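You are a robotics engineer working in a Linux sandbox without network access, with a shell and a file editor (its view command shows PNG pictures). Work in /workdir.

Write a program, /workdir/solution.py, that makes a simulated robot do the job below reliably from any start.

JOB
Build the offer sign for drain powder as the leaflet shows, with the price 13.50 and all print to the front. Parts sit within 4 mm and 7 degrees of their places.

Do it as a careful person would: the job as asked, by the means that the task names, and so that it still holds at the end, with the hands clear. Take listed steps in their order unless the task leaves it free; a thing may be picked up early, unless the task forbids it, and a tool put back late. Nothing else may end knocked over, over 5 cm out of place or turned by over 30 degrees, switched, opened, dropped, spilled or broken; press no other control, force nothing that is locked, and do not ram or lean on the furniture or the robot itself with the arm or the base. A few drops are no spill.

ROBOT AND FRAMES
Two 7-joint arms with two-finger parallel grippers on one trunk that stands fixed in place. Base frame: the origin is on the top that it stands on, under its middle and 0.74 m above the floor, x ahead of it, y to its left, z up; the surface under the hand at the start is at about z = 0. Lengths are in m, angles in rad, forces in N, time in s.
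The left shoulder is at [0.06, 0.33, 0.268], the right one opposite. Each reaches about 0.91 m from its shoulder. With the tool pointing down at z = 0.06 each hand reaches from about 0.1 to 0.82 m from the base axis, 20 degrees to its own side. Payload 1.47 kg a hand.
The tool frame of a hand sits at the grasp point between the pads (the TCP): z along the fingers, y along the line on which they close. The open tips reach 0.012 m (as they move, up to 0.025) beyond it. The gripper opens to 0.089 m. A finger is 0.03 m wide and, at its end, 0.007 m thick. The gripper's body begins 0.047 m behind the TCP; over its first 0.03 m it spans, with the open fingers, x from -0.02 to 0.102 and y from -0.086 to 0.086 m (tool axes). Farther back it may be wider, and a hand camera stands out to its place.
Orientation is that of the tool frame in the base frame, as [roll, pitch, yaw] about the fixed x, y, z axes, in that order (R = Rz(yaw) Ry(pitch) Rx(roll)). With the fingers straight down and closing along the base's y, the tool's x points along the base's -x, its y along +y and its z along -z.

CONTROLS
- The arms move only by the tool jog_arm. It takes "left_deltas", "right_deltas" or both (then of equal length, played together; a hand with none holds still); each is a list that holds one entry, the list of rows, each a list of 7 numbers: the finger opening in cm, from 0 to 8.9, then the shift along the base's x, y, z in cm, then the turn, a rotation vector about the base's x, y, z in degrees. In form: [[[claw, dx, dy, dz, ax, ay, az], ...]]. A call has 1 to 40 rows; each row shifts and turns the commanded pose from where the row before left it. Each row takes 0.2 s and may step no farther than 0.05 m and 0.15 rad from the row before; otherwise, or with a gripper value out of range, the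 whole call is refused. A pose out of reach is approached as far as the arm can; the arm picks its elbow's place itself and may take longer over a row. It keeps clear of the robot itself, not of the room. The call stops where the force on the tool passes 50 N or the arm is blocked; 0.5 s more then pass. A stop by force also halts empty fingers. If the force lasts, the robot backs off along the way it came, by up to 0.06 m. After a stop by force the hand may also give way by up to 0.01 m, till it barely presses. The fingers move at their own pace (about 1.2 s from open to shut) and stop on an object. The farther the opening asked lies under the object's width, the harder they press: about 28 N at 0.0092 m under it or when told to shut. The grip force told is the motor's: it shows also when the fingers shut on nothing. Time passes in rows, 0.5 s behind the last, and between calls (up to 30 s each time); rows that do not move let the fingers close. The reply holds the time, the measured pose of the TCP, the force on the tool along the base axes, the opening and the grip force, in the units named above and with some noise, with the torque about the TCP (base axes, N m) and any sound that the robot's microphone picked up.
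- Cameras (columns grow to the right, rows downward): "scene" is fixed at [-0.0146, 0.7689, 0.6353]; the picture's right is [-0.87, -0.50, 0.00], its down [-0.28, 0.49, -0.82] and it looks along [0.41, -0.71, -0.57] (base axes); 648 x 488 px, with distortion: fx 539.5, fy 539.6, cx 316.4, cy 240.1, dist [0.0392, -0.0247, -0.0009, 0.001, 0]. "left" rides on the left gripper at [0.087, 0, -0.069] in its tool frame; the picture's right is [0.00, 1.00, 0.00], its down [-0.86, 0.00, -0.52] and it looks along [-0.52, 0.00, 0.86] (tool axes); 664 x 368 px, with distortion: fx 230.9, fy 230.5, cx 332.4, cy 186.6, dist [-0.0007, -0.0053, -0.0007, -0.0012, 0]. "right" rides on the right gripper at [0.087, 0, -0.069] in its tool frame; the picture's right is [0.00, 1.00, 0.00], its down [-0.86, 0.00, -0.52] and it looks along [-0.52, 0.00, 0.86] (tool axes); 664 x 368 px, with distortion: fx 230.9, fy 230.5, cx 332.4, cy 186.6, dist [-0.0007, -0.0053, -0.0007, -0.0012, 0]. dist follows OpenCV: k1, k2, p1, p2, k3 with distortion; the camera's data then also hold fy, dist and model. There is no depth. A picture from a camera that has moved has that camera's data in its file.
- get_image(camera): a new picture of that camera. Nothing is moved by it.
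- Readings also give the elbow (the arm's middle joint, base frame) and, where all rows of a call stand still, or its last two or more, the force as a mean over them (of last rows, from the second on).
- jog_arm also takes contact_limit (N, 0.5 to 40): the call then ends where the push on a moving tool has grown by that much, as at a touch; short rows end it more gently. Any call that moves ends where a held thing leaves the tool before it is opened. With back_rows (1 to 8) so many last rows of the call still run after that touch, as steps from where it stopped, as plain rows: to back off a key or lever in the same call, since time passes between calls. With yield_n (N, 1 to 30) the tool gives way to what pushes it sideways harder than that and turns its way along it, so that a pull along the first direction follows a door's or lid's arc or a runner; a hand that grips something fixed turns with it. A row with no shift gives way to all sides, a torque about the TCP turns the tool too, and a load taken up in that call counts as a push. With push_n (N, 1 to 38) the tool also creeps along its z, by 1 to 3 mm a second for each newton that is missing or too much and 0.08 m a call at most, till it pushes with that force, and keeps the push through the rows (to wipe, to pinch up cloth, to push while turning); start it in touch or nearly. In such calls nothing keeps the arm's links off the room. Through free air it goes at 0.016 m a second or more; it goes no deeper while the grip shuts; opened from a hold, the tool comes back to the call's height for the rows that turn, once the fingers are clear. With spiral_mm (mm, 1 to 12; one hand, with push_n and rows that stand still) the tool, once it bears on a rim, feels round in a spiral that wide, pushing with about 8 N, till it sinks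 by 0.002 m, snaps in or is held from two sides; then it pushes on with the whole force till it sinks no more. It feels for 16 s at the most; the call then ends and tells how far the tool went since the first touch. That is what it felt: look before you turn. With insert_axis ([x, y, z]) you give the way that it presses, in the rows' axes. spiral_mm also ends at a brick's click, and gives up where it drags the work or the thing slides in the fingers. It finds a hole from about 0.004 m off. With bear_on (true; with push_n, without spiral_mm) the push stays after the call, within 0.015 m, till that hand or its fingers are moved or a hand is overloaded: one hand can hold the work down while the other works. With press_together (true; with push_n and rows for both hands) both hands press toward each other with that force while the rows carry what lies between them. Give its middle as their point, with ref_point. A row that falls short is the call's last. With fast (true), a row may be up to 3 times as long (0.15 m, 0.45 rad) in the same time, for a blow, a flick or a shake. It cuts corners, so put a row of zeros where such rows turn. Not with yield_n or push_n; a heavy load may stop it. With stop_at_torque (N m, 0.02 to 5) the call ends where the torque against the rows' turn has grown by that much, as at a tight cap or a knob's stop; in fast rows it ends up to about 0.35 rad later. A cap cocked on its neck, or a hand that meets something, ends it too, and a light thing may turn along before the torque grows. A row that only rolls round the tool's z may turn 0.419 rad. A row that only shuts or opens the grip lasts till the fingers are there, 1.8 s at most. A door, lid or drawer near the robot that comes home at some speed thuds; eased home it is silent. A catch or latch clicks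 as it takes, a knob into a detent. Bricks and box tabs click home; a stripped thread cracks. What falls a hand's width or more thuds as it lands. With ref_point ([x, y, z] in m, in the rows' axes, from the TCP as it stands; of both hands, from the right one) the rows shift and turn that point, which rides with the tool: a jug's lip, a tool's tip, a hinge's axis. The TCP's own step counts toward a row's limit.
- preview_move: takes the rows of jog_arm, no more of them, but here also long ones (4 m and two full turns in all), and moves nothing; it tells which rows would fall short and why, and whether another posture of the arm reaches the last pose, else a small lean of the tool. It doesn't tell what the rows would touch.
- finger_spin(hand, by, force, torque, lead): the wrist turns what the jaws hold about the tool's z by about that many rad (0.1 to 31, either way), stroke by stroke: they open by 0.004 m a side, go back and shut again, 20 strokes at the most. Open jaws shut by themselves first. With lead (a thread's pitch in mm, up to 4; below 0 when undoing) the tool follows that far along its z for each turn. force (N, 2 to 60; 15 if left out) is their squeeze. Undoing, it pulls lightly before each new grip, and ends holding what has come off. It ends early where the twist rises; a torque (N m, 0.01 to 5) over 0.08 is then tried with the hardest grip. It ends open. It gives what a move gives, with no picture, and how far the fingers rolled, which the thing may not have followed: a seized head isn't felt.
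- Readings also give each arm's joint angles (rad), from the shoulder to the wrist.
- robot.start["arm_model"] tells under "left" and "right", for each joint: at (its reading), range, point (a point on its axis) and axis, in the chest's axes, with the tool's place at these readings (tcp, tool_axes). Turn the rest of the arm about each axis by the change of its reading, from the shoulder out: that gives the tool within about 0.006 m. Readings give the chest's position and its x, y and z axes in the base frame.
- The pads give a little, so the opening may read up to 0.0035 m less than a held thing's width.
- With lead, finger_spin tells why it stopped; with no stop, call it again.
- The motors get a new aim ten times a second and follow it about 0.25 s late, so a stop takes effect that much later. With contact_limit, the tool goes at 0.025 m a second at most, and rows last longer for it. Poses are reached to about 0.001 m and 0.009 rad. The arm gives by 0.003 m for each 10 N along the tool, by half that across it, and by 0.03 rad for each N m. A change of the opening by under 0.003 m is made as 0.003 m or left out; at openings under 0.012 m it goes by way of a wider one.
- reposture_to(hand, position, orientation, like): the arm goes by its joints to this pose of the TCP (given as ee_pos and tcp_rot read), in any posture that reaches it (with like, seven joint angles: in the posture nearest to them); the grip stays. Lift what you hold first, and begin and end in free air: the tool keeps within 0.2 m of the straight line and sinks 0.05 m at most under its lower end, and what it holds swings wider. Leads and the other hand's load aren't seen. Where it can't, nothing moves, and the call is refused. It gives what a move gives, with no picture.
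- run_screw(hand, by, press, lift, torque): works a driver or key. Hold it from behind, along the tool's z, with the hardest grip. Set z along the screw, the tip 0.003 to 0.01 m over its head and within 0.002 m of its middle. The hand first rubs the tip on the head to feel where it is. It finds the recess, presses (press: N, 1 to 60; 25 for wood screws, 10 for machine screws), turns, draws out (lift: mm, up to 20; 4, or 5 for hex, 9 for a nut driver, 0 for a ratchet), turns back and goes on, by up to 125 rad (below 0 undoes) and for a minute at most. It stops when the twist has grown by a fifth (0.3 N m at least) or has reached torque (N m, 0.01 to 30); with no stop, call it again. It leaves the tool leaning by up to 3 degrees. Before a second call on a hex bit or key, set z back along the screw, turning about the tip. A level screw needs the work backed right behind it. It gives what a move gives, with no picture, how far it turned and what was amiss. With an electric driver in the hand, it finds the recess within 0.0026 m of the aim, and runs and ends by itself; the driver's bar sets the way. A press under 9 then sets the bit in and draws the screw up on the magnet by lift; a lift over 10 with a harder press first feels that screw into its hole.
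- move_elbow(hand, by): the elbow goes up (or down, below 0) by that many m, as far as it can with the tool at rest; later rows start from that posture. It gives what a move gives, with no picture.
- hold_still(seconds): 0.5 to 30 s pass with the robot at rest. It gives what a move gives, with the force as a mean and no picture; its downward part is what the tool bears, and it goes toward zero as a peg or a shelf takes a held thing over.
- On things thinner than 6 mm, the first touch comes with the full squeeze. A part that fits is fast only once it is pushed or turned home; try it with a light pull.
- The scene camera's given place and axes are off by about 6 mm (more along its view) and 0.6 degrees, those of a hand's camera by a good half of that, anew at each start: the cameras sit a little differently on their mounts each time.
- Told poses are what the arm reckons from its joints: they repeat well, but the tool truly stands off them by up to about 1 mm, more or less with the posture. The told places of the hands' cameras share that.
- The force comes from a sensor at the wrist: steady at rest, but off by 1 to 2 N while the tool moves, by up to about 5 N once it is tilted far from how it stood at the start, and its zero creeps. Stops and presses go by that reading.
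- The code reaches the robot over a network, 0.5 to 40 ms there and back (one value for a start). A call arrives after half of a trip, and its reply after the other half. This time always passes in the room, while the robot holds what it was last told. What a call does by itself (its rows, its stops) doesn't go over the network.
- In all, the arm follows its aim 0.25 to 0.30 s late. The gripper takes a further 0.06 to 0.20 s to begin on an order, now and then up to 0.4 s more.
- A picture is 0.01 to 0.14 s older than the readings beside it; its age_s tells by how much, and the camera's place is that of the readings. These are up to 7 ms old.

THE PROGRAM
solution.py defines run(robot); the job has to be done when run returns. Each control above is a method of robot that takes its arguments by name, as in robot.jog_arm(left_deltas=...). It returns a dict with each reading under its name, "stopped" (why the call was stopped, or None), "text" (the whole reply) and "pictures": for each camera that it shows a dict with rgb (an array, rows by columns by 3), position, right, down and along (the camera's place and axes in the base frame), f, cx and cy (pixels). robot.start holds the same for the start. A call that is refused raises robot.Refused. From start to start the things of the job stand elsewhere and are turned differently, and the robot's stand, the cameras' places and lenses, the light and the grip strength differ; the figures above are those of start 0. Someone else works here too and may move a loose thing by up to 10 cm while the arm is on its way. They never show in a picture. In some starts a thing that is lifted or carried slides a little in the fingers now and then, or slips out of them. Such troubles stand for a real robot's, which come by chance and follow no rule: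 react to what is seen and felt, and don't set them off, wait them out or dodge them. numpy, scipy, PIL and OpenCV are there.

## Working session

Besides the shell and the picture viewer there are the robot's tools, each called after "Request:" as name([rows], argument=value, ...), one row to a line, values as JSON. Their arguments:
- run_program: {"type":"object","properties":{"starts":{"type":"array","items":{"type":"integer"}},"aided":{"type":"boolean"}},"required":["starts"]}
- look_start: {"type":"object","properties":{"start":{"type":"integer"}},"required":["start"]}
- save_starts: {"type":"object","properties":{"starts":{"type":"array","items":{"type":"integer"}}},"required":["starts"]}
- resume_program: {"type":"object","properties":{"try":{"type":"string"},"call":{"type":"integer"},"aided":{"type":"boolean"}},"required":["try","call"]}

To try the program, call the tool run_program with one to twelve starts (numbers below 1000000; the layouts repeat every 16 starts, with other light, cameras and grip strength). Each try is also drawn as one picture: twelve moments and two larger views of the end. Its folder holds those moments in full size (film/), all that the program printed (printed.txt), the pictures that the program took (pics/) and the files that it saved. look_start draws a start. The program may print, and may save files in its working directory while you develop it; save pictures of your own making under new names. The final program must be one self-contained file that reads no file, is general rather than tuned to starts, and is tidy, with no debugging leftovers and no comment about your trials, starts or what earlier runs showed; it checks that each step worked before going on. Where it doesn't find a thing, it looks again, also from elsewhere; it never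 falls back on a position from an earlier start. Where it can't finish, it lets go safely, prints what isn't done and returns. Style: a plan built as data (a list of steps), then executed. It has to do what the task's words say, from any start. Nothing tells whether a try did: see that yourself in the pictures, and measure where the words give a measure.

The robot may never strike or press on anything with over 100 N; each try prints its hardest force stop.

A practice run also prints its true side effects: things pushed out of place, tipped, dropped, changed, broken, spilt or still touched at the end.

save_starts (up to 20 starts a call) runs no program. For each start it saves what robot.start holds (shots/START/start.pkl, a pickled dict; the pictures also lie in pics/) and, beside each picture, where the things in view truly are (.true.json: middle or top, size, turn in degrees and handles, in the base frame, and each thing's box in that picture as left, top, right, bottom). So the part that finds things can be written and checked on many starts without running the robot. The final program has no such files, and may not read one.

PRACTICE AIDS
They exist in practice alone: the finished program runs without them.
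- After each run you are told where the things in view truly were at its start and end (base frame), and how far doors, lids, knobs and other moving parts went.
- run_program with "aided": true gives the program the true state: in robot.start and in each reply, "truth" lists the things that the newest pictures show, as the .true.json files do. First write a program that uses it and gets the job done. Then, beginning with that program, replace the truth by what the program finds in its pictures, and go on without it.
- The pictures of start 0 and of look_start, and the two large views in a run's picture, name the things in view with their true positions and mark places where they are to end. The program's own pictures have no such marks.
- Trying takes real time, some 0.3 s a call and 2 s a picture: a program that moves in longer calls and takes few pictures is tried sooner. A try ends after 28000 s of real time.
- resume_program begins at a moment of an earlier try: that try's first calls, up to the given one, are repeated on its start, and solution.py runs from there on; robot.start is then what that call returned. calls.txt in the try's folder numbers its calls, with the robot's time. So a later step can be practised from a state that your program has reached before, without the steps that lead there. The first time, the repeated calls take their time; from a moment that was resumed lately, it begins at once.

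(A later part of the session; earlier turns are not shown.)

```bash
cd /workdir; cat dev/p1_model.py dev/p2_arm.py
```

```text
"""Builds the offer sign for drain powder, priced 13.50, in the order of the leaflet.

Things are found with the hand cameras by fitting box models to colours and edges. A thing's
frame has its origin under its middle, x to the right as its print is read, y to its back and
z up. Poses are 4 x 4 matrices, lengths are in m and angles in rad unless a name says degrees.
"""
import itertools
from contextlib import suppress
from typing import NamedTuple

import cv2
import numpy as np
from scipy.optimize import linear_sum_assignment
from scipy.spatial.transform import Rotation


class Trouble(Exception):
    """A step did not work out."""


class NoWay(Trouble):
    """An arm does not reach a pose."""


class Lost(Trouble):
    """A fallen part cannot be recovered."""


# ---------------------------------------------------------------- geometry

def frame(position=(0, 0, 0), turn=(0, 0, 0)):
    pose = np.eye(4)
    pose[:3, :3] = cv2.Rodrigues(np.array(turn, float))[0]
    pose[:3, 3] = position
    return pose


def apply(pose, points):
    return np.asarray(points) @ pose[:3, :3].T + pose[:3, 3]


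def inverse(pose):
    return np.linalg.inv(pose)


def raised(pose, height):
    return frame((0, 0, height)) @ pose


def at_height(pose, height):
    return raised(pose, height - pose[2, 3])


def heading(pose):
    return np.arctan2(pose[1, 0], pose[0, 0])


def levelled(pose):
    """The pose set upright on the table."""
    return frame((*pose[:2, 3], 0), (0, 0, heading(pose)))


def turn_between(start, goal):
    """The rotation vector, in base axes, that takes one pose's axes to the other's."""
    return Rotation.from_matrix(goal[:3, :3] @ start[:3, :3].T).as_rotvec()


def twist(pose):
    """A pose as six numbers: its shift and its rotation vector."""
    return np.r_[pose[:3, 3], turn_between(np.eye(4), pose)]


DOWN = np.diag([-1.0, 1.0, -1.0, 1.0])
HALF_TURN = frame(turn=(0, 0, np.pi))


def hand_down(x, y, z, yaw):
    """Fingers down, with the hand's camera looking along the heading yaw."""
    return frame((x, y, z), (0, 0, yaw)) @ DOWN


class Box(NamedTuple):
    x: float
    y: float
    width: float
    depth: float
    bottom: float
    top: float
    colour: str = "dark"

    def block(self, pose):
        """The box in the room, as the pose of its middle and its half sizes."""
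        middle = frame((self.x, self.y, (self.bottom + self.top) / 2))
        return pose @ middle, np.array([self.width, self.depth, self.top - self.bottom]) / 2


def beam(start, end, half_width):
    """A square block from one point to another."""
    start, end = np.asarray(start, float), np.asarray(end, float)
    along = end - start
    turn = Rotation.align_vectors([along], [[0, 0, 1]])[0].as_rotvec()
    half = np.array([half_width, half_width, np.linalg.norm(along) / 2])
    return frame((start + end) / 2, turn), half


def edge_points(blocks, spacing=0.008):
    """Points along all edges of blocks."""
    points = []
    for pose, half in blocks:
        for axis in range(3):
            along = np.linspace(-1, 1, int(2 * half[axis] / spacing) + 2)
            sides = np.repeat([(-1.0, -1.0), (-1, 1), (1, -1), (1, 1)], len(along), axis=0)
            points.append(apply(pose, np.insert(sides, axis, np.tile(along, 4), axis=1) * half))
    return np.vstack(points)


def in_blocks(points, blocks):
    """Points in the axes of every block, and the blocks' half sizes, by axis, block and point."""
    poses, halves = (np.array(each, np.float32) for each in zip(*blocks))
    turns = poses[:, :3, :3].transpose(2, 0, 1)
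    local = turns @ np.float32(points).T - (turns * poses[:, :3, 3]).sum(axis=2, keepdims=True)
    return local, halves.T[..., None]


def distances(points, blocks):
    """How far each point is from the nearest block; below 0 inside one."""
    local, halves = in_blocks(points, blocks)
    outside = np.abs(local) - halves
    return (np.linalg.norm(np.maximum(outside, 0), axis=0) + np.minimum(outside.max(axis=0), 0)).min(axis=0)


def gap_between(blocks, others, spacing=0.008):
    return min(distances(edge_points(blocks, spacing), others).min(),
               distances(edge_points(others, spacing), blocks).min())


def hidden(eye, points, blocks):
    """Which points have a block between them and the eye."""
    local, halves = in_blocks(np.vstack([eye, points]), blocks)
    start, ray = local[..., :1], local[..., 1:] - local[..., :1]
    ray[ray == 0] = 1e-9
    low, high = (1e-4 - halves - start) / ray, (halves - 1e-4 - start) / ray
    enter, leave = np.minimum(low, high).max(axis=0), np.maximum(low, high).min(axis=0)
    return ((enter < leave) & (leave > 0) & (enter < 1)).any(axis=0)


# ---------------------------------------------------------------- the kit

class Body:
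    """A rigid thing of boxes, with slots in their tops. It may ride on a parent."""

    def __init__(self, name, boxes, slots=(), parent=None, place=None):
        self.name, self.boxes, self.slots = name, boxes, slots
        self.parent, self.place = parent, place
        self.edges = self._edges()

    def _edges(self):
        """Rows of: start, end and the normals of the two faces that meet there."""
        rows = []
        axes = np.eye(3)
        for box in [*self.boxes, *self.slots]:
            pose, half = box.block(np.eye(4))
            for along, (a, b) in enumerate([(1, 2), (0, 2), (0, 1)]):
                for side_a, side_b in itertools.product((-1, 1), repeat=2):
                    normals = [side_a * axes[a], side_b * axes[b]]
                    middle = pose[:3, 3] + (normals[0] + normals[1]) * half
                    if box in self.slots:
                        if along == 2 or side_b < 0:
                            continue
                        normals = [axes[2], axes[2]]
                    reach = axes[along] * half
                    rows.append([middle - reach, middle + reach, *normals])
        return np.array(rows)

    @property
    def located(self):
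        return self.place is not None and (not isinstance(self.parent, Body) or self.parent.located)

    @property
    def pose(self):
        return self.place if self.parent is None else self.parent.pose @ self.place

    @property
    def root(self):
        return self.parent.root if isinstance(self.parent, Body) else self

    @property
    def size(self):
        return np.array([self.boxes[0].width, self.boxes[0].depth, self.boxes[0].top])

    @property
    def thick(self):
        return self.size[1] > 0.02

    @property
    def middle(self):
        return self.size * (0, 0, 0.5)

    def about_middle(self, turn):
        """A turn round the middle, in the body's own frame."""
        return frame(self.middle, turn) @ frame(-self.middle)

    def put(self, pose, parent=None):
        self.parent = parent
        self.place = pose if parent is None else inverse(parent.pose) @ pose

    def rides_on(self, other):
        return self is other or (isinstance(self.parent, Body) and self.parent.rides_on(other))

    def blocks(self, pose=None):
        pose = self.pose if pose is None else pose
        return [box.block(pose) for box in self.boxes]


def slab(width, depth, height, colour="dark"):
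    return [Box(0, 0, width, depth, 0, height, colour)]


TILE_SLOTS = (-0.0627, -0.024, 0.024, 0.0627)
TILE_ROW, CARD_ROW = -0.0093, 0.0098
RACK = [(x * 0.054, -0.035) for x in (-1.5, -0.5, 0.5, 1.5)] + [(x * 0.054, 0.035) for x in (-1, 0, 1)]
SHEET, SHEET_LEAN = Box(0, 0, 0.42, 0.004, 0, 0.297), frame(turn=(np.radians(-28), 0, 0))
LEAFLET_TOP = 0.265
TABLE = Box(0.32, 0, 0.76, 1.24, -0.1, 0).block(np.eye(4))


def make_kit():
    """All bodies by name, with the parts in their holders and nothing located yet."""
    base = Body("base",
                [Box(0, 0, 0.1587, 0.1088, 0.005, 0.0125), Box(0, 0.012, 0.032, 0.024, 0.0145, 0.042, "red"),
                 Box(0, -0.04, 0.11, 0.012, 0.0145, 0.0245, "red")],
                [Box(0, 0.012, 0.0206, 0.0127, 0.014, 0.042), Box(0, -0.04, 0.1005, 0.0036, 0.014, 0.0245)])
    head = Body("head", slab(0.172, 0.034, 0.04, "red"),
                [Box(0, CARD_ROW, 0.1604, 0.0036, 0.024, 0.04)]
                + [Box(x, TILE_ROW, 0.0345, 0.0055, 0.026, 0.04) for x in TILE_SLOTS])
    cards = Body("card holder", slab(0.245, 0.1, 0.022))
    figures = Body("figure holder", slab(0.215, 0.1, 0.018))
    stand = Body("post holder", slab(0.06, 0.06, 0.03))
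    parts = [Body("post", slab(0.02, 0.012, 0.12, "metal"), (), stand, frame((0, 0, 0.006))),
             Body("offer card", slab(0.16, 0.003, 0.125, "yellow"), (), cards, frame((0.03, 0.035, 0.004)))]
    parts += [Body(f"product card {k}", slab(0.1, 0.003, 0.052, "printed"), (), cards, frame((x, -0.035, 0.01)))
              for k, x in enumerate((-0.06, 0.06))]
    parts += [Body(f"tile {k}", slab(0.034, 0.005, 0.066, "white"), (), figures, frame((x, y, 0.005)))
              for k, (x, y) in enumerate(RACK)]
    return {body.name: body for body in [base, head, cards, figures, stand, *parts]}


# ---------------------------------------------------------------- the arms

OPEN, PAD_MIDDLE = 0.089, 0.006
TRUNK = [Box(-0.018, 0, 0.186, 0.06, 0.075, 0.115).block(np.eye(4)),
         Box(0, 0, 0.086, 0.086, 0, 0.075).block(np.eye(4)),
         beam((0.005, 0, 0.11), (-0.14, 0, 0.63), 0.018)]
TRUNK_POINTS = edge_points(TRUNK, 0.03)
COLUMN_ROOM = 0.07
SWING_RADIUS = 0.38
SWIVELS = np.array([0, 0.4, -0.4, 0.8, -0.8])


def finger_reach(opening):
    """How far the tips lie beyond the TCP."""
    return 0.025 - 0.013 * (opening / OPEN) ** 2.5


def hand_blocks(pose, opening):
    """Gripper body, camera and fingers."""
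    boxes = [Box(-0.01, 0, 0.1, 0.11, -0.16, -0.075), Box(0.072, 0, 0.064, 0.04, -0.11, -0.047)]
    tip, side = finger_reach(opening), opening / 2
    for offset, thickness, start, end in [(0.0055, 0.011, tip - 0.06, tip), (0.0175, 0.025, -0.08, tip - 0.041),
                                          (0.025, 0.034, -0.08, tip - 0.062)]:
        boxes += [Box(0, sign * (side + offset), 0.032, thickness, start, end) for sign in (-1, 1)]
    return [box.block(pose) for box in boxes]


class Arm:
    """One arm: its readings, its kinematics and its moves."""

    def __init__(self, rig, side):
        self.rig, self.side = rig, side
        model = rig.state["arm_model"][side]
        chest = np.array(rig.state["chest position"])
        self.rest, self.limits = np.array(model["at"]), np.array(model["range"])
        self.limits[5, 0] = 0  # The wrist is never flipped over.
        self.points, self.axes = np.array(model["point"]) + chest, np.array(model["axis"])
        self.axes /= np.linalg.norm(self.axes, axis=1, keepdims=True)
        tool_turn = Rotation.from_matrix(np.transpose(model["tool_axes"])).as_rotvec()
        self.tool = frame(np.array(model["tcp"]) + chest, tool_turn)
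        self.sign = np.sign(self.points[0, 1])
        self.aim = self.pose
        self.claw, self.span = OPEN, 0
        self.mount, self.calibrated = np.eye(4), False
        self.parking = hand_down(-0.42, self.sign * 0.46, 0.38, -self.sign * 0.3)
        self.parked = [self.column(), *self.link_blocks(self.solve(self.parking, self.seeds(self.parking))[0][0])]

    @property
    def other(self):
        return next(arm for arm in self.rig.arms.values() if arm is not self)

    def reading(self, name):
        return np.array(self.rig.state[f"{self.side}_{name}"])

    @property
    def pose(self):
        return frame(self.reading("ee_pos"), Rotation.from_euler("xyz", self.reading("tcp_rot")).as_rotvec())

    @property
    def joints(self):
        return self.reading("joint angles")

    @property
    def width(self):
        return float(self.reading("gripper_width"))

    @property
    def loaded(self):
        """Whether the fingers are as far apart as what they last closed on is thick."""
        return max(self.span - 0.004, 0.001) < self.width < self.span + 0.002

    def chain(self, postures):
        """Tool poses, joint points and joint axes for rows of joint angles."""
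        count = len(postures)
        turns = Rotation.from_rotvec((self.axes * (postures - self.rest)[..., None]).reshape(-1, 3))
        turns = turns.as_matrix().reshape(count, 7, 3, 3)
        carry = np.tile(np.eye(4), (count, 1, 1))
        points, axes = np.zeros((2, count, 7, 3))
        for joint in range(7):
            points[:, joint] = carry[:, :3, :3] @ self.points[joint] + carry[:, :3, 3]
            axes[:, joint] = carry[:, :3, :3] @ self.axes[joint]
            carry[:, :3, :3] = carry[:, :3, :3] @ turns[:, joint]
            carry[:, :3, 3] = points[:, joint] - carry[:, :3, :3] @ self.points[joint]
        return carry @ self.tool, points, axes

    def seeds(self, goal):
        """Rough postures that face a pose, one for each swivel of the elbow."""
        x, y = goal[:2, 3] - self.points[0, :2]
        bearing = np.arctan2(y, x) * np.sign(self.axes[0, 2])
        return np.array([[bearing, -0.3, swivel, 2.2, 0, 1.2, 0] for swivel in SWIVELS])

    def solve(self, goal, seeds):
        """Postures for a pose, each keeping its seed's third joint, and which of them reach it."""
        postures = np.array(seeds, float)
        for _ in range(40):
            tools, points, axes = self.chain(postures)
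            turn = Rotation.from_matrix(goal[:3, :3] @ tools[:, :3, :3].transpose(0, 2, 1)).as_rotvec()
            error = np.hstack([goal[:3, 3] - tools[:, :3, 3], 0.3 * turn])
            slope = np.concatenate([np.cross(axes, tools[:, None, :3, 3] - points), 0.3 * axes], axis=2)
            slope[:, 2] = 0
            damped = slope.transpose(0, 2, 1) @ slope + 2e-4 * np.eye(6)
            step = (slope @ np.linalg.solve(damped, error[..., None]))[..., 0]
            postures += step / np.maximum(1, np.abs(step).max(axis=1, keepdims=True) / 0.5)
            postures[:, :6] = np.clip(postures[:, :6], *self.limits[:6].T)
        postures[:, 6] = (postures[:, 6] + np.pi) % (2 * np.pi) - np.pi
        return postures, np.linalg.norm(error, axis=1) < 0.001

    def column(self):
        shoulder = self.points[0]
        return beam(shoulder * [1, 1, 0], shoulder + [0, 0, 0.06], 0.052)

    def link_blocks(self, posture=None):
        """Upper arm, forearm and wrist."""
        points = self.chain(np.array([self.joints if posture is None else posture]))[1][0]
        return [beam(points[a], points[b], 0.045) for a, b in [(1, 3), (3, 4), (4, 6)]]

    def blocks(self):
        """The whole arm as it stands."""
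        return [self.column(), *self.link_blocks(), *hand_blocks(self.pose, self.width)]

    def strain(self, posture, hand, obstacles):
        """How awkward a posture is: swivelled, near joint limits, or near the robot or things."""
        margin = np.minimum(posture - self.limits[:, 0], self.limits[:, 1] - posture)
        if margin.min() < 0.05:
            return np.inf
        upper, fore, wrist = self.link_blocks(posture)
        columns = np.array([arm.points[0, :2] for arm in (self, self.other)])
        own = min(distances(hand, [upper, *TRUNK, *self.other.parked[1:]]).min(),
                  np.linalg.norm(hand[hand[:, 2] < 0.33, None, :2] - columns, axis=2).min(initial=1) - COLUMN_ROOM,
                  distances(edge_points([wrist], 0.04), [self.column(), *TRUNK]).min(),
                  distances(TRUNK_POINTS, [upper, fore]).min())
        room = distances(obstacles, [upper, fore, wrist]).min()
        if own < 0 or room < 0.02:
            return np.inf
        return (0.5 * abs(posture[2]) + 6 * np.maximum(0.3 - margin, 0).sum()
                + 40 * max(0.04 - own, 0) + 20 * max(0.08 - room, 0))

    def postures_for(self, goals, obstacles=()):
        """The least strained postures for a row of poses near each other, and their worst strain."""
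        seeds = self.seeds(goals[0])
        obstacles = edge_points([*self.other.parked, *obstacles], 0.03)
        strains, path = np.zeros(len(seeds)), []
        for goal in goals:
            postures, reached = self.solve(goal, seeds)
            if path:
                reached &= np.abs(postures - seeds).max(axis=1) < 1.5
            strains[~reached] = np.inf
            hand = edge_points(hand_blocks(goal, 0.058), 0.02)
            for k in np.flatnonzero(np.isfinite(strains)):
                strains[k] = max(strains[k], self.strain(postures[k], hand, obstacles))
            path.append(postures)
            seeds = postures
        best = strains.argmin()
        return [postures[best] for postures in path], strains[best]

    def rows_to(self, goal, step=0.03, turn_step=0.12):
        shift, turn = goal[:3, 3] - self.aim[:3, 3], turn_between(self.aim, goal)
        if np.linalg.norm(turn) < 0.001:
            turn = np.zeros(3)
        count = int(max(np.linalg.norm(shift) / step, np.linalg.norm(turn) / turn_step)) + 1
        return [[self.claw * 100, *(shift * 100 / count), *(np.degrees(turn) / count)]] * count

    def jog(self, rows, **options):
        """Runs rows and keeps track of the commanded pose. Returns why it stopped, if it did."""
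        stopped = None
        for first in range(0, len(rows), 40):
            batch = [[float(value) for value in row] for row in rows[first:first + 40]]
            stopped = self.rig.call("jog_arm", **{f"{self.side}_deltas": [batch]}, **options)["stopped"]
            for row in np.array(batch):
                self.aim[:3, :3] = frame(turn=np.radians(row[4:]))[:3, :3] @ self.aim[:3, :3]
                self.aim[:3, 3] += row[1:4] / 100
            if stopped:
                break
        if stopped or not self.is_at(self.aim, 0.002, 0.015):
            self.aim = self.pose
        return stopped

    def is_at(self, goal, distance, angle):
        return (np.linalg.norm(goal[:3, 3] - self.pose[:3, 3]) < distance
                and np.linalg.norm(turn_between(self.pose, goal)) < angle)

    def can_move(self, goal):
        reply = self.rig.robot.preview_move(**{f"{self.side}_deltas": [self.rows_to(goal)[:40]]})
        return "short" not in reply["text"]

    def move(self, goal, **options):
        """A straight move that has to arrive."""
        for _ in range(2):
            stopped = self.jog(self.rows_to(goal) + [[self.claw * 100] + [0] * 6], **options)
            if stopped:
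                raise Trouble(f"the {self.side} hand was stopped: {stopped}")
            if self.is_at(goal, 0.002, 0.015):
                return
        raise NoWay(f"the {self.side} hand fell short")

    def feel(self, goal, force, step=0.03):
        """A straight move that ends at a touch of this force. Returns whether it touched."""
        return bool(self.jog(self.rows_to(goal, step), contact_limit=force))

    def push_on(self, floor):
        """Pushes down from a touch, past the drag of a tight slot, for as long as that gains any depth."""
        height = np.inf
        while self.aim[2, 3] < height - 0.001:
            height = self.aim[2, 3]
            self.feel(at_height(self.aim, floor), 8, 0.0012)

    def rub(self, draw):
        """Draws the tips, bearing down lightly, till they slip off or what is under them jams. Returns how far."""
        start, force, steps = self.pose, self.reading("wrist_force"), int(np.linalg.norm(draw) / 0.012) + 1
        for step in [0] + [1] * steps:
            rows = self.rows_to(frame(step * draw / steps) @ self.aim, 0.004)
            self.jog(rows if step else 3 * rows, push_n=3, insert_axis=[0, 0, -1])
            if np.linalg.norm((self.reading("wrist_force") - force)[:2]) > 3.5 or (start - self.pose)[2, 3] > 0.003:
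                break
        return (self.pose - start)[:3, 3] * (1, 1, 0)

    def shove(self, draw):
        """Draws the tips just over what they stand on, till what they push jams, and backs off a little."""
        self.move(raised(self.aim, 0.002))
        self.feel(frame(draw) @ self.aim, 4)
        self.move(frame(-0.004 * draw / np.linalg.norm(draw)) @ self.aim)

    def set_claw(self, opening):
        self.claw = opening
        self.jog([[opening * 100] + [0] * 6])

    def swing(self, goal, posture, splits=2):
        """A move by the joints through free air. If it is refused, it is tried straight or in two halves."""
        try:
            reply = self.rig.call("reposture_to", hand=self.side, position=goal[:3, 3].tolist(),
                                  orientation=Rotation.from_matrix(goal[:3, :3]).as_euler("xyz").tolist(),
                                  like=posture.tolist())
        except self.rig.robot.Refused as refusal:
            if self.is_at(goal, 0.3, 0.8) and self.can_move(goal):
                return self.move(goal)
            if not splits:
                raise NoWay(f"the {self.side} arm finds no way: {refusal}") from None
            halfway = (self.joints[None] + posture) / 2
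            pose = self.chain(halfway)[0][0]
            pose[2, 3] = max(pose[2, 3], (self.pose[2, 3] + goal[2, 3]) / 2)
            self.swing(pose, self.solve(pose, halfway)[0][0], splits - 1)
            return self.swing(goal, posture, splits - 1)
        self.aim = goal.copy() if self.is_at(goal, 0.003, 0.02) else self.pose
        if reply["stopped"]:
            raise Trouble(f"the {self.side} arm was stopped: {reply['stopped']}")
        if not self.is_at(goal, 0.025, 0.15):
            raise NoWay(f"the {self.side} arm did not arrive")

    def rise(self, height):
        """Goes straight up; where the arm can't, it does the rest by its joints."""
        goal = raised(self.aim, height - self.aim[2, 3])
        if height - self.aim[2, 3] > 0.003:
            stopped = self.jog(self.rows_to(goal))
            if stopped:
                raise Trouble(f"the {self.side} hand was stopped: {stopped}")
            if self.pose[2, 3] < height - 0.03:
                self.swing(goal, self.joints)

    def route(self, goal, height):
        """Pairs of pose and posture that lead across at a height, near the shoulder, and down to a goal."""
        goals = [goal] if goal[2, 3] > height - 0.003 else [goal, at_height(goal, height)]
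        postures, strain = self.postures_for(goals)
        if not np.isfinite(strain):
            raise NoWay(f"the {self.side} arm does not reach there")
        route, change = [], postures[-1] - self.joints
        stages = int(abs(change[0] + change[2]) / 0.9) + 1
        for stage in range(1, stages):
            posture = self.joints + change * stage / stages
            pose, shoulder = self.chain(posture[None])[0][0], self.points[0, :2]
            pose[:2, 3] = shoulder + SWING_RADIUS * (pose[:2, 3] - shoulder) / np.linalg.norm(pose[:2, 3] - shoulder)
            pose[2, 3] = max(pose[2, 3], height + 0.05)
            route.append((pose, self.solve(pose, [posture])[0][0]))
        return route + list(zip(goals[::-1], postures[::-1]))

    def sweep(self, route):
        """Poses that the tool passes on a route."""
        postures = [self.joints, *(posture for _, posture in route)]
        return self.chain(np.vstack([np.linspace(a, b, 12) for a, b in zip(postures, postures[1:])]))[0]


class Rig:
    """The robot with its newest readings."""

    def __init__(self, robot):
        self.robot, self.state = robot, dict(robot.start)
        self.arms = {side: Arm(self, side) for side in ("right", "left")}

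    def call(self, control, **arguments):
        reply = getattr(self.robot, control)(**arguments)
        self.state.update(reply)
        return reply
```

```bash
cd /workdir; cat dev/p4_job.py | sed -n 1,400p
```

```text
# ---------------------------------------------------------------- the job

class Fitting(NamedTuple):
    """Where a part goes: its foot in the host's frame, how deep the two overlap, how much of it the fingers cover."""
    part: str
    host: str
    seat: tuple
    depth: float
    grip: float


ATTEMPTS = 10
OVERVIEWS = [(0.32, 0.27, -180), (0.25, 0.1, 0)]
FURTHER_VIEWS = [(0.42, 0.1, -180), (0.3, 0.45, 0), (0.3, 0.2, -90), (0.3, 0.2, 90), (0.25, 0.55, -180)]
BASE_VIEWS = [(0.24, -270), (0.19, -180), (0.17, -90)]
ON_THE_RIM = (0, 4.5)
RIM_TRIES = np.array([(0, 0), ON_THE_RIM, (0, 0), (0, 0.9), (0, -0.9), (1, 0), (-1, 0), (0, 1.8), (0, -1.8),
                      (1, 1), (-1, -1), (1, -1), (-1, 1), (2.2, 0), (-2.2, 0), (0, 2.8), (0, -2.8),
                      (3.4, 0), (-3.4, 0)]) / 1000
DRAWS = np.array([(reach * np.cos(way), reach * np.sin(way), 0)
                  for reach in (0.03, 0.06, 0.09, 0.12, 0.16) for way in np.radians(np.arange(0, 360, 20))])
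WIDEST_GRIP, SQUEEZE, RUN_UP = 0.07, 0.012, 0.08
TABLE_MIDDLE = (0.33, 0, 0)
TABLE_SPOTS = np.array([(x, y, 0) for x in (0.2, 0.48) for y in (-0.45, -0.15, 0.15, 0.45)])


def span_of(part, hold):
    return np.abs(hold[:3, 1]) @ part.size


def opening_for(span):
    return span + (0.024 if span < 0.02 else 0.01)


def holds_for(size, grip, pitches, shifts):
    """Ways to take a box by its front and back, as the tool's pose in its frame, with a cost; cheapest first."""
    width, _, height = size
    holds = []
    for pitch, shift, flip in itertools.product(np.radians(pitches), shifts, (0, np.pi)):
        if abs(shift) <= max(width / 2 - 0.012, 0):
            depth = min(grip - 0.019 * np.cos(pitch) - 0.016 * np.sin(pitch), 0.04 - 0.04 * pitch)
            pads = frame((shift, 0, height - depth), (0, 0, flip)) @ DOWN @ frame(turn=(0, pitch, 0))
            holds.append((3 * pitch + 25 * abs(shift) + (25 * shift) ** 2, pads @ frame((0, 0, -PAD_MIDDLE))))
    return sorted(holds, key=lambda each: each[0])


def carrying_holds(part, grip):
    """A thick part is too heavy to be carried by anything but its middle."""
    return holds_for(part.size, grip, (0, 15, 30, 40), (0,) if part.thick else (0, 0.012, -0.012, 0.03, -0.03))


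def alike(hold, other):
    off = twist(inverse(hold) @ other)
    return np.linalg.norm(off[:3]) < 0.025 and np.linalg.norm(off[3:]) < 0.1


def rests(part):
    """The poses in which a part lies squarely on the table over the origin, with its size along the room's axes."""
    for turn in Rotation.create_group("O"):
        size = np.abs(turn.as_matrix()) @ part.size
        if turn.as_matrix()[1].sum() > 0:
            yield frame((0, 0, size[2] / 2), turn.as_rotvec()) @ frame(-part.middle), size


def best_rest(part, hold):
    """The rest in which a hold can leave a part nearest to upright: the quarter turns still to go, and its pose."""
    best = np.inf, None
    for rest, _ in rests(part):
        turns = round(1 - rest[2, 2] + abs(rest[2, 1]) * (part.size[0] > WIDEST_GRIP))
        if turns < best[0] and (rest @ hold)[2, 2] < -0.49:
            lows = [edge_points([block], 1)[:, 2].min() for block in hand_blocks(rest @ hold, 0)]
            if min(lows) > -0.001 and min(lows[:2]) > 0.012:
                best = turns, rest
    return best


def turning_holds(part):
    """Ways to take a part from any side. They cost by the turns that they leave to go, their span and their lever."""
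    holds = []
    for rest, size in rests(part):
        shifts = (0, 0.012, -0.012, 0.02, -0.02, 0.04, -0.04)
        for cost, hold in holds_for(size, min(size[2] - 0.0005, 0.036), (0, 25, 45, 60), shifts):
            hold = inverse(rest) @ hold
            lever = np.linalg.norm(apply(hold, (0, 0, PAD_MIDDLE)) - part.middle) * part.size.prod()
            if size[1] < WIDEST_GRIP:
                holds.append((cost + 10 * best_rest(part, hold)[0] + 40 * size[1] + 6e5 * lever, hold))
    return sorted(holds, key=lambda each: each[0])


def tip_at(spot, yaw, pitch):
    """The tool's pose in which the lowest corner of the shut fingers is at a spot."""
    return hand_down(*spot, yaw) @ frame(turn=(0, pitch, 0)) @ frame((0.016 * np.sign(pitch), 0, -finger_reach(0)))


def pressing_holds(part):
    """Poses of the tool in a lying part's frame, in which the shut fingers bear on its upper side."""
    holds, along = [], np.eye(3)[part.size.argmax()] * part.size
    rise = (part.size / 2 / (np.abs(part.pose[2, :3]) + 1e-6)).min()
    for pitch, share, yaw in itertools.product(np.radians([25, 45, 60]), (0, 0.3, -0.3), range(0, 360, 30)):
        pose = tip_at(apply(part.pose, part.middle + share * along) + (0, 0, rise), np.radians(yaw), pitch)
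        holds.append((pitch + 4 * abs(share), inverse(part.pose) @ pose))
    return sorted(holds, key=lambda each: each[0])


def pushing_holds(part, draw, things):
    """The same for shut fingers that stand just behind a part, at its foot or its top, and have a free way."""
    holds, points = [], edge_points(part.blocks(), 0.004)
    backs = np.arange(0.12, 0, -0.003)[:, None] * draw / np.linalg.norm(draw)
    heights = [(0, points[:, 2].min() + 0.003), (0.5, points[:, 2].max() - 0.003)]
    for pitch, (cost, z), yaw in itertools.product(np.radians([0, 30]), heights, np.radians([90, 270, 0, 180])):
        pose = tip_at((*points.mean(axis=0)[:2], z), np.arctan2(draw[1], draw[0]) + yaw, pitch)
        gaps = distances((points + backs[:, None]).reshape(-1, 3), hand_blocks(pose, 0)).reshape(len(backs), -1).min(1)
        pose = frame(-backs[(gaps < 0.005).argmax() - 1]) @ pose
        if gaps.min() < 0 and slides_freely(hand_blocks(pose, 0), draw, things):
            holds.append((cost + pitch, inverse(part.pose) @ pose))
    return sorted(holds, key=lambda each: each[0])


def slides_freely(blocks, draw, things):
    """Whether blocks stay clear of things on a straight way, or as clear as they are."""
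    shifts = np.linspace(0, draw, int(np.linalg.norm(draw) / 0.008) + 2)[:, None]
    gaps = np.minimum(*(distances((edge_points(moving, 0.02) + way).reshape(-1, 3), still).reshape(len(way), -1).min(1)
                        for moving, way, still in [(blocks, shifts, things), (things, -shifts, blocks)]))
    return gaps[1:].min() > np.clip(gaps[0] - 0.001, -0.001, 0.01)


class Pickup(NamedTuple):
    """Where the part in hand came from, and the tool's pose in its frame as it was gripped."""
    parent: Body
    place: np.ndarray
    hold: np.ndarray

    @property
    def pose(self):
        return self.place if self.parent is None else self.parent.pose @ self.place


class Slot(NamedTuple):
    """Where a part stands in a host: its pose in the host's frame, and how deep the two overlap."""
    host: Body
    place: np.ndarray
    depth: float

    @property
    def pose(self):
        return self.host.pose @ self.place

    def has(self, part):
        return part.parent is self.host and np.allclose(part.place, self.place, atol=1e-4)


class Job:
    def __init__(self, robot):
        self.rig, self.scene = Rig(robot), Scene()
        self.arms, self.kit = list(self.rig.arms.values()), self.scene.kit
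        self.homes = {part: Slot(part.parent, part.place, part.parent.size[2] - part.place[2, 3])
                      for part in self.kit.values() if part.parent}
        self.pickup = None

    def seat(self, fitting):
        return Slot(self.kit[fitting.host], frame(fitting.seat), fitting.depth)

    # ------------------------------------------------------------ getting about

    def held_by(self, arm):
        return next((body for body in self.kit.values() if body.parent is arm), None)

    def surroundings(self, part):
        return self.scene.blocks(part) + [self.scene.leaflet] * (self.scene.leaflet is not None)

    def tallest(self, but=None):
        return max([0.13] + [edge_points([block], 1)[:, 2].max() for block in self.scene.blocks(but)])

    def clear_height(self, pose, part=None, hold=None):
        """The height of the TCP at which a hand, and the part it holds so, pass just over all of the kit."""
        hand = hand_blocks(pose, 0) + (part.blocks(pose @ inverse(hold)) if part else [])
        return self.tallest(part) + (0.035 if part else 0.02) + pose[2, 3] - edge_points(hand, 1)[:, 2].min()

    def may_graze_leaflet(self, arm, route):
        if self.scene.leaflet is None:
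            return True
        part = self.held_by(arm)
        hand = edge_points(hand_blocks(np.eye(4), arm.claw) + (part.blocks(part.place) if part else []), 0.03)
        return distances(np.vstack([apply(pose, hand) for pose in arm.sweep(route)]), [self.scene.leaflet]).min() < 0.06

    def cross(self, arm, goal):
        """Takes a hand with its load over all things to a pose."""
        part = self.held_by(arm)
        load = (part, inverse(part.place)) if part else ()
        height = max(self.clear_height(pose, *load) for pose in (arm.pose, goal)) + (0.055 if part else 0.07)
        arm.rise(height)
        route = arm.route(goal, height)
        if self.may_graze_leaflet(arm, route):
            height += max(LEAFLET_TOP - self.tallest(part) - 0.02, 0)
            arm.rise(height)
            route = arm.route(goal, height)
        for pose, posture in route:
            arm.swing(pose, posture)
        arm.set_claw(arm.claw)

    def park(self, arm):
        if not arm.is_at(arm.parking, 0.01, 0.1):
            self.cross(arm, arm.parking)

    def travel(self, arm, goal):
        self.park(arm.other)
        self.cross(arm, goal)

    # ------------------------------------------------------------ looking

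    def look(self, arm):
        return Shot(self.rig.call("get_image", camera=arm.side)["pictures"][arm.side], arm)

    def looks(self, views):
        """A picture from each pair of arm and pose that can be reached."""
        for arm, pose in views:
            if np.isfinite(arm.postures_for([pose])[1]):
                try:
                    self.travel(arm, pose)
                except NoWay:
                    continue
                yield self.look(arm)

    def overviews(self, arms, spots):
        return [(arm, hand_down(x, arm.sign * y, 0.4, np.radians(yaw))) for arm in arms for x, y, yaw in spots]

    def nearer_first(self, spot):
        return sorted(self.arms, key=lambda arm: -arm.sign * spot[1])

    def views_round(self, spot, height):
        """Views from a height of a spot on the table, from four sides."""
        return [(arm, hand_down(*spot[:2], height, yaw) @ frame((0.4 * height - 0.08, 0, 0)))
                for arm in self.nearer_first(spot) for yaw in np.radians([-180, 0, -90, 90])]

    def front_views(self, place, height):
        """Views of the front of what stands at a place, at a height."""
        views = []
        for arm, slope, side in itertools.product(self.nearer_first(place[:3, 3]), (42, 30), (0, 25, -25)):
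            pose = (place @ frame((0, 0, height), (0, 0, np.radians(90 + side))) @ DOWN
                    @ frame(turn=(0, np.radians(25 - slope), 0)) @ frame((0.033, 0, -0.22)))
            views.append((arm, raised(pose, max(self.clear_height(pose) - pose[2, 3], 0))))
        return views

    def find(self, body, shots, views):
        """Locates a body in the pictures at hand or, failing that, in new ones from the views."""
        more = self.looks(views)
        while len(shots) < 2 or not self.scene.search(shots, body):
            shot = next(more, None)
            if shot is None:
                raise Trouble(f"the {body.name} is not to be found")
            shots = [*shots[-2:], shot]

    def find_again(self, arm, root):
        """Looks round for a thing that is not where it was."""
        if not root.thick:
            return self.recover(root)
        self.find(root, [], self.views_round(root.pose[:3, 3], 0.4)
                  + self.overviews([arm, arm.other], OVERVIEWS + FURTHER_VIEWS))

    def examine(self, body, test, height=0.03, views=8):
        """Looks at a body's front, from so many places at the most, till a picture passes a test."""
        for _ in range(3):
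            for shot in itertools.islice(self.looks(self.front_views(body.pose, height)), views):
                if not self.scene.follow(shot, body.root):
                    self.find_again(shot.arm, body.root)
                    break
                if test(shot):
                    return True
            else:
                break
        return False

    def calibrate(self, arm):
        """Measures how a camera sits on its hand, from views of the base. Returns the pictures."""
        base = self.kit["base"]
        for _ in range(3):
            arm.mount, arm.calibrated = np.eye(4), False
            shots = list(self.looks(self.overviews([arm], OVERVIEWS)))
            self.find(base, shots, self.overviews([arm], FURTHER_VIEWS))
            x, y = base.pose[:2, 3]
            close = list(self.looks([(arm, hand_down(x, y, z, np.radians(yaw))) for z, yaw in BASE_VIEWS]))
            self.scene.calibrate(shots + close)
            if close and all(least_match(shot, [base], self.scene.bodies) > 0.5 for shot in close):
                return shots + close
        raise Trouble(f"the {arm.side} camera's views of the base do not agree")

    def survey(self):
        """Finds all things and reads their print."""
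        for arm in self.arms:
            arm.rise(0.33)
        shots = [shot for arm in self.arms for shot in self.calibrate(arm)]
        for name in ("head", "card holder", "figure holder", "post holder"):
            self.find(self.kit[name], shots, self.overviews(self.arms[::-1], FURTHER_VIEWS))
        self.scene.calibrate(shots, NARROW)
        ahead = [shot for shot in shots if shot.camera[0, 2] > 0.4 and shot.camera[2, 3] > 0.4]
        self.scene.leaflet = seek_leaflet(ahead, self.scene.bodies)
        if not (any(map(self.scene.read_cards, shots)) or self.examine(self.kit["card holder"], self.scene.read_cards)):
            raise Trouble("the product cards cannot be told apart")
        if not self.examine(self.kit["figure holder"], self.scene.read_figures):
            raise Trouble("the figures cannot be read")

    # ------------------------------------------------------------ taking

    def choose_hold(self, part, holds, places, refused=(), run_up=0, shut=False, limit=np.inf):
        """The cost, the arm and the hold that serve best at all these poses of a part.
        With a run-up, the hand comes down so far behind each and goes on along its fingers."""
        things, choice = self.surroundings(part), (limit, None, None)
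        for cost, hold in holds:
            if cost >= choice[0]:
                break
            ends = [place @ hold for place in places]
            # Across a slope, the lower finger would meet the ground before a thin edge.
            askew = not shut and span_of(part, hold) > 0.02 and abs(ends[0][2, 1]) > 40 * part.size[1]
            if ends[0][2, 2] > -0.45 or askew:
                continue
            ways = []
            for end in ends:
                start = end @ frame((0, 0, -run_up))
                heights = np.linspace(start[2, 3], self.clear_height(end, part, hold) + 0.055, 4)
                ways.append([end] * (run_up > 0) + [at_height(start, z) for z in heights])
            opening = 0 if shut else opening_for(span_of(part, hold))
            gap = min(gap_between(hand_blocks(raised(pose, 0.006), opening), [*things, TABLE])
                      for pose in (sum(ways, []) if run_up else ends))
            if run_up:
                closed = hand_blocks(ends[0], 0) if shut else hand_blocks(raised(ends[0], 0.006), span_of(part, hold))
                gap = min(gap, gap_between(closed, things) + 0.002 * (not shut))
            for arm in self.arms:
                if gap < 0.002 or any(arm is other and alike(hold, same) for other, same in refused):
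                    continue
                total = cost + 100 * max(0.012 - gap, 0)
                for way in ways:
                    if total < choice[0]:
                        total += arm.postures_for(way, things)[1]
                if total < choice[0]:
                    choice = total, arm, hold
        return choice

    def choices(self, part, holds, places, refused, run_up=0, shut=False):
        """Pairs of arm and hold from the best on. Each joins the refused, so that its like is not given again."""
        while (choice := self.choose_hold(part, holds, places, refused, run_up, shut)[1:])[0]:
            refused.append(choice)
            yield choice

    def approach(self, arm, part, hold):
        """Brings the open fingers round a part, looking on the way whether it is still there."""
        grasp, root = part.pose @ hold, part.root
        arm.set_claw(opening_for(span_of(part, hold)))
        self.travel(arm, at_height(grasp, self.clear_height(grasp)))
        if not arm.can_move(grasp):
            raise NoWay(f"the {arm.side} hand does not get down to the {part.name}")
        for lift in (0.04, 0):
            if not self.scene.follow(self.look(arm), root):
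                self.find_again(arm, root)
                raise Trouble(f"the {root.name} was not where it had been")
            if not alike(part.pose @ hold, grasp):
                raise Trouble(f"the {root.name} stands otherwise than it seemed")
            goal = raised(part.pose @ hold, lift)
            arm.move(at_height(goal, arm.aim[2, 3]))
            arm.move(goal, contact_limit=6)

    def grip(self, part, holds, seats=()):
        """Closes on a part in a hold that also serves at its seats. Returns the arm, or None if there is no hold."""
        for arm, hold in self.choices(part, holds, [part.pose, *seats], []):
            try:
                self.approach(arm, part, hold)
            except NoWay:
                continue
            if self.close_on(arm, part, hold):
                return arm
            expected = part.pose
            self.find_again(arm, part.root)
            if part.parent and alike(part.pose, expected):
                part.put(None)
                self.recover(part, expected[:3, 3])
            raise Trouble(f"the fingers did not close on the {part.name}")
        return None

    def close_on(self, arm, part, hold):
        """Shuts the fingers, and opens them again unless they have the part. Returns whether they have."""
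        arm.span = span_of(part, hold)
        arm.set_claw(arm.span - SQUEEZE if arm.span > 0.03 else 0)
        if not arm.loaded:
            arm.set_claw(min(max(opening_for(arm.span), arm.width + 0.01), OPEN))
            return False
        self.pickup = Pickup(part.parent, part.place, hold)
        off = twist(inverse(arm.pose) @ part.pose @ hold) * (1, 0, 1, 0, 1, 0)
        part.put(arm.pose @ frame(off[:3], off[3:]) @ inverse(hold), arm)
        return True

    def way_out(self, arm, part, holds, seat):
        """The short, free, straight way along the table to where one of the holds serves best."""
        things = self.fixtures(part)
        blocks = part.blocks() + hand_blocks(raised(arm.aim, 0.006), opening_for(arm.span))
        best, way = np.inf, None
        for draw in DRAWS:
            cost = 20 * np.linalg.norm(draw)
            shifts = [frame(draw * share) for share in (0.25, 0.5, 0.75, 1)]
            if (cost < best and (shifts[-1] @ part.pose)[0, 3] > 0.03 and slides_freely(blocks, draw, things)
```

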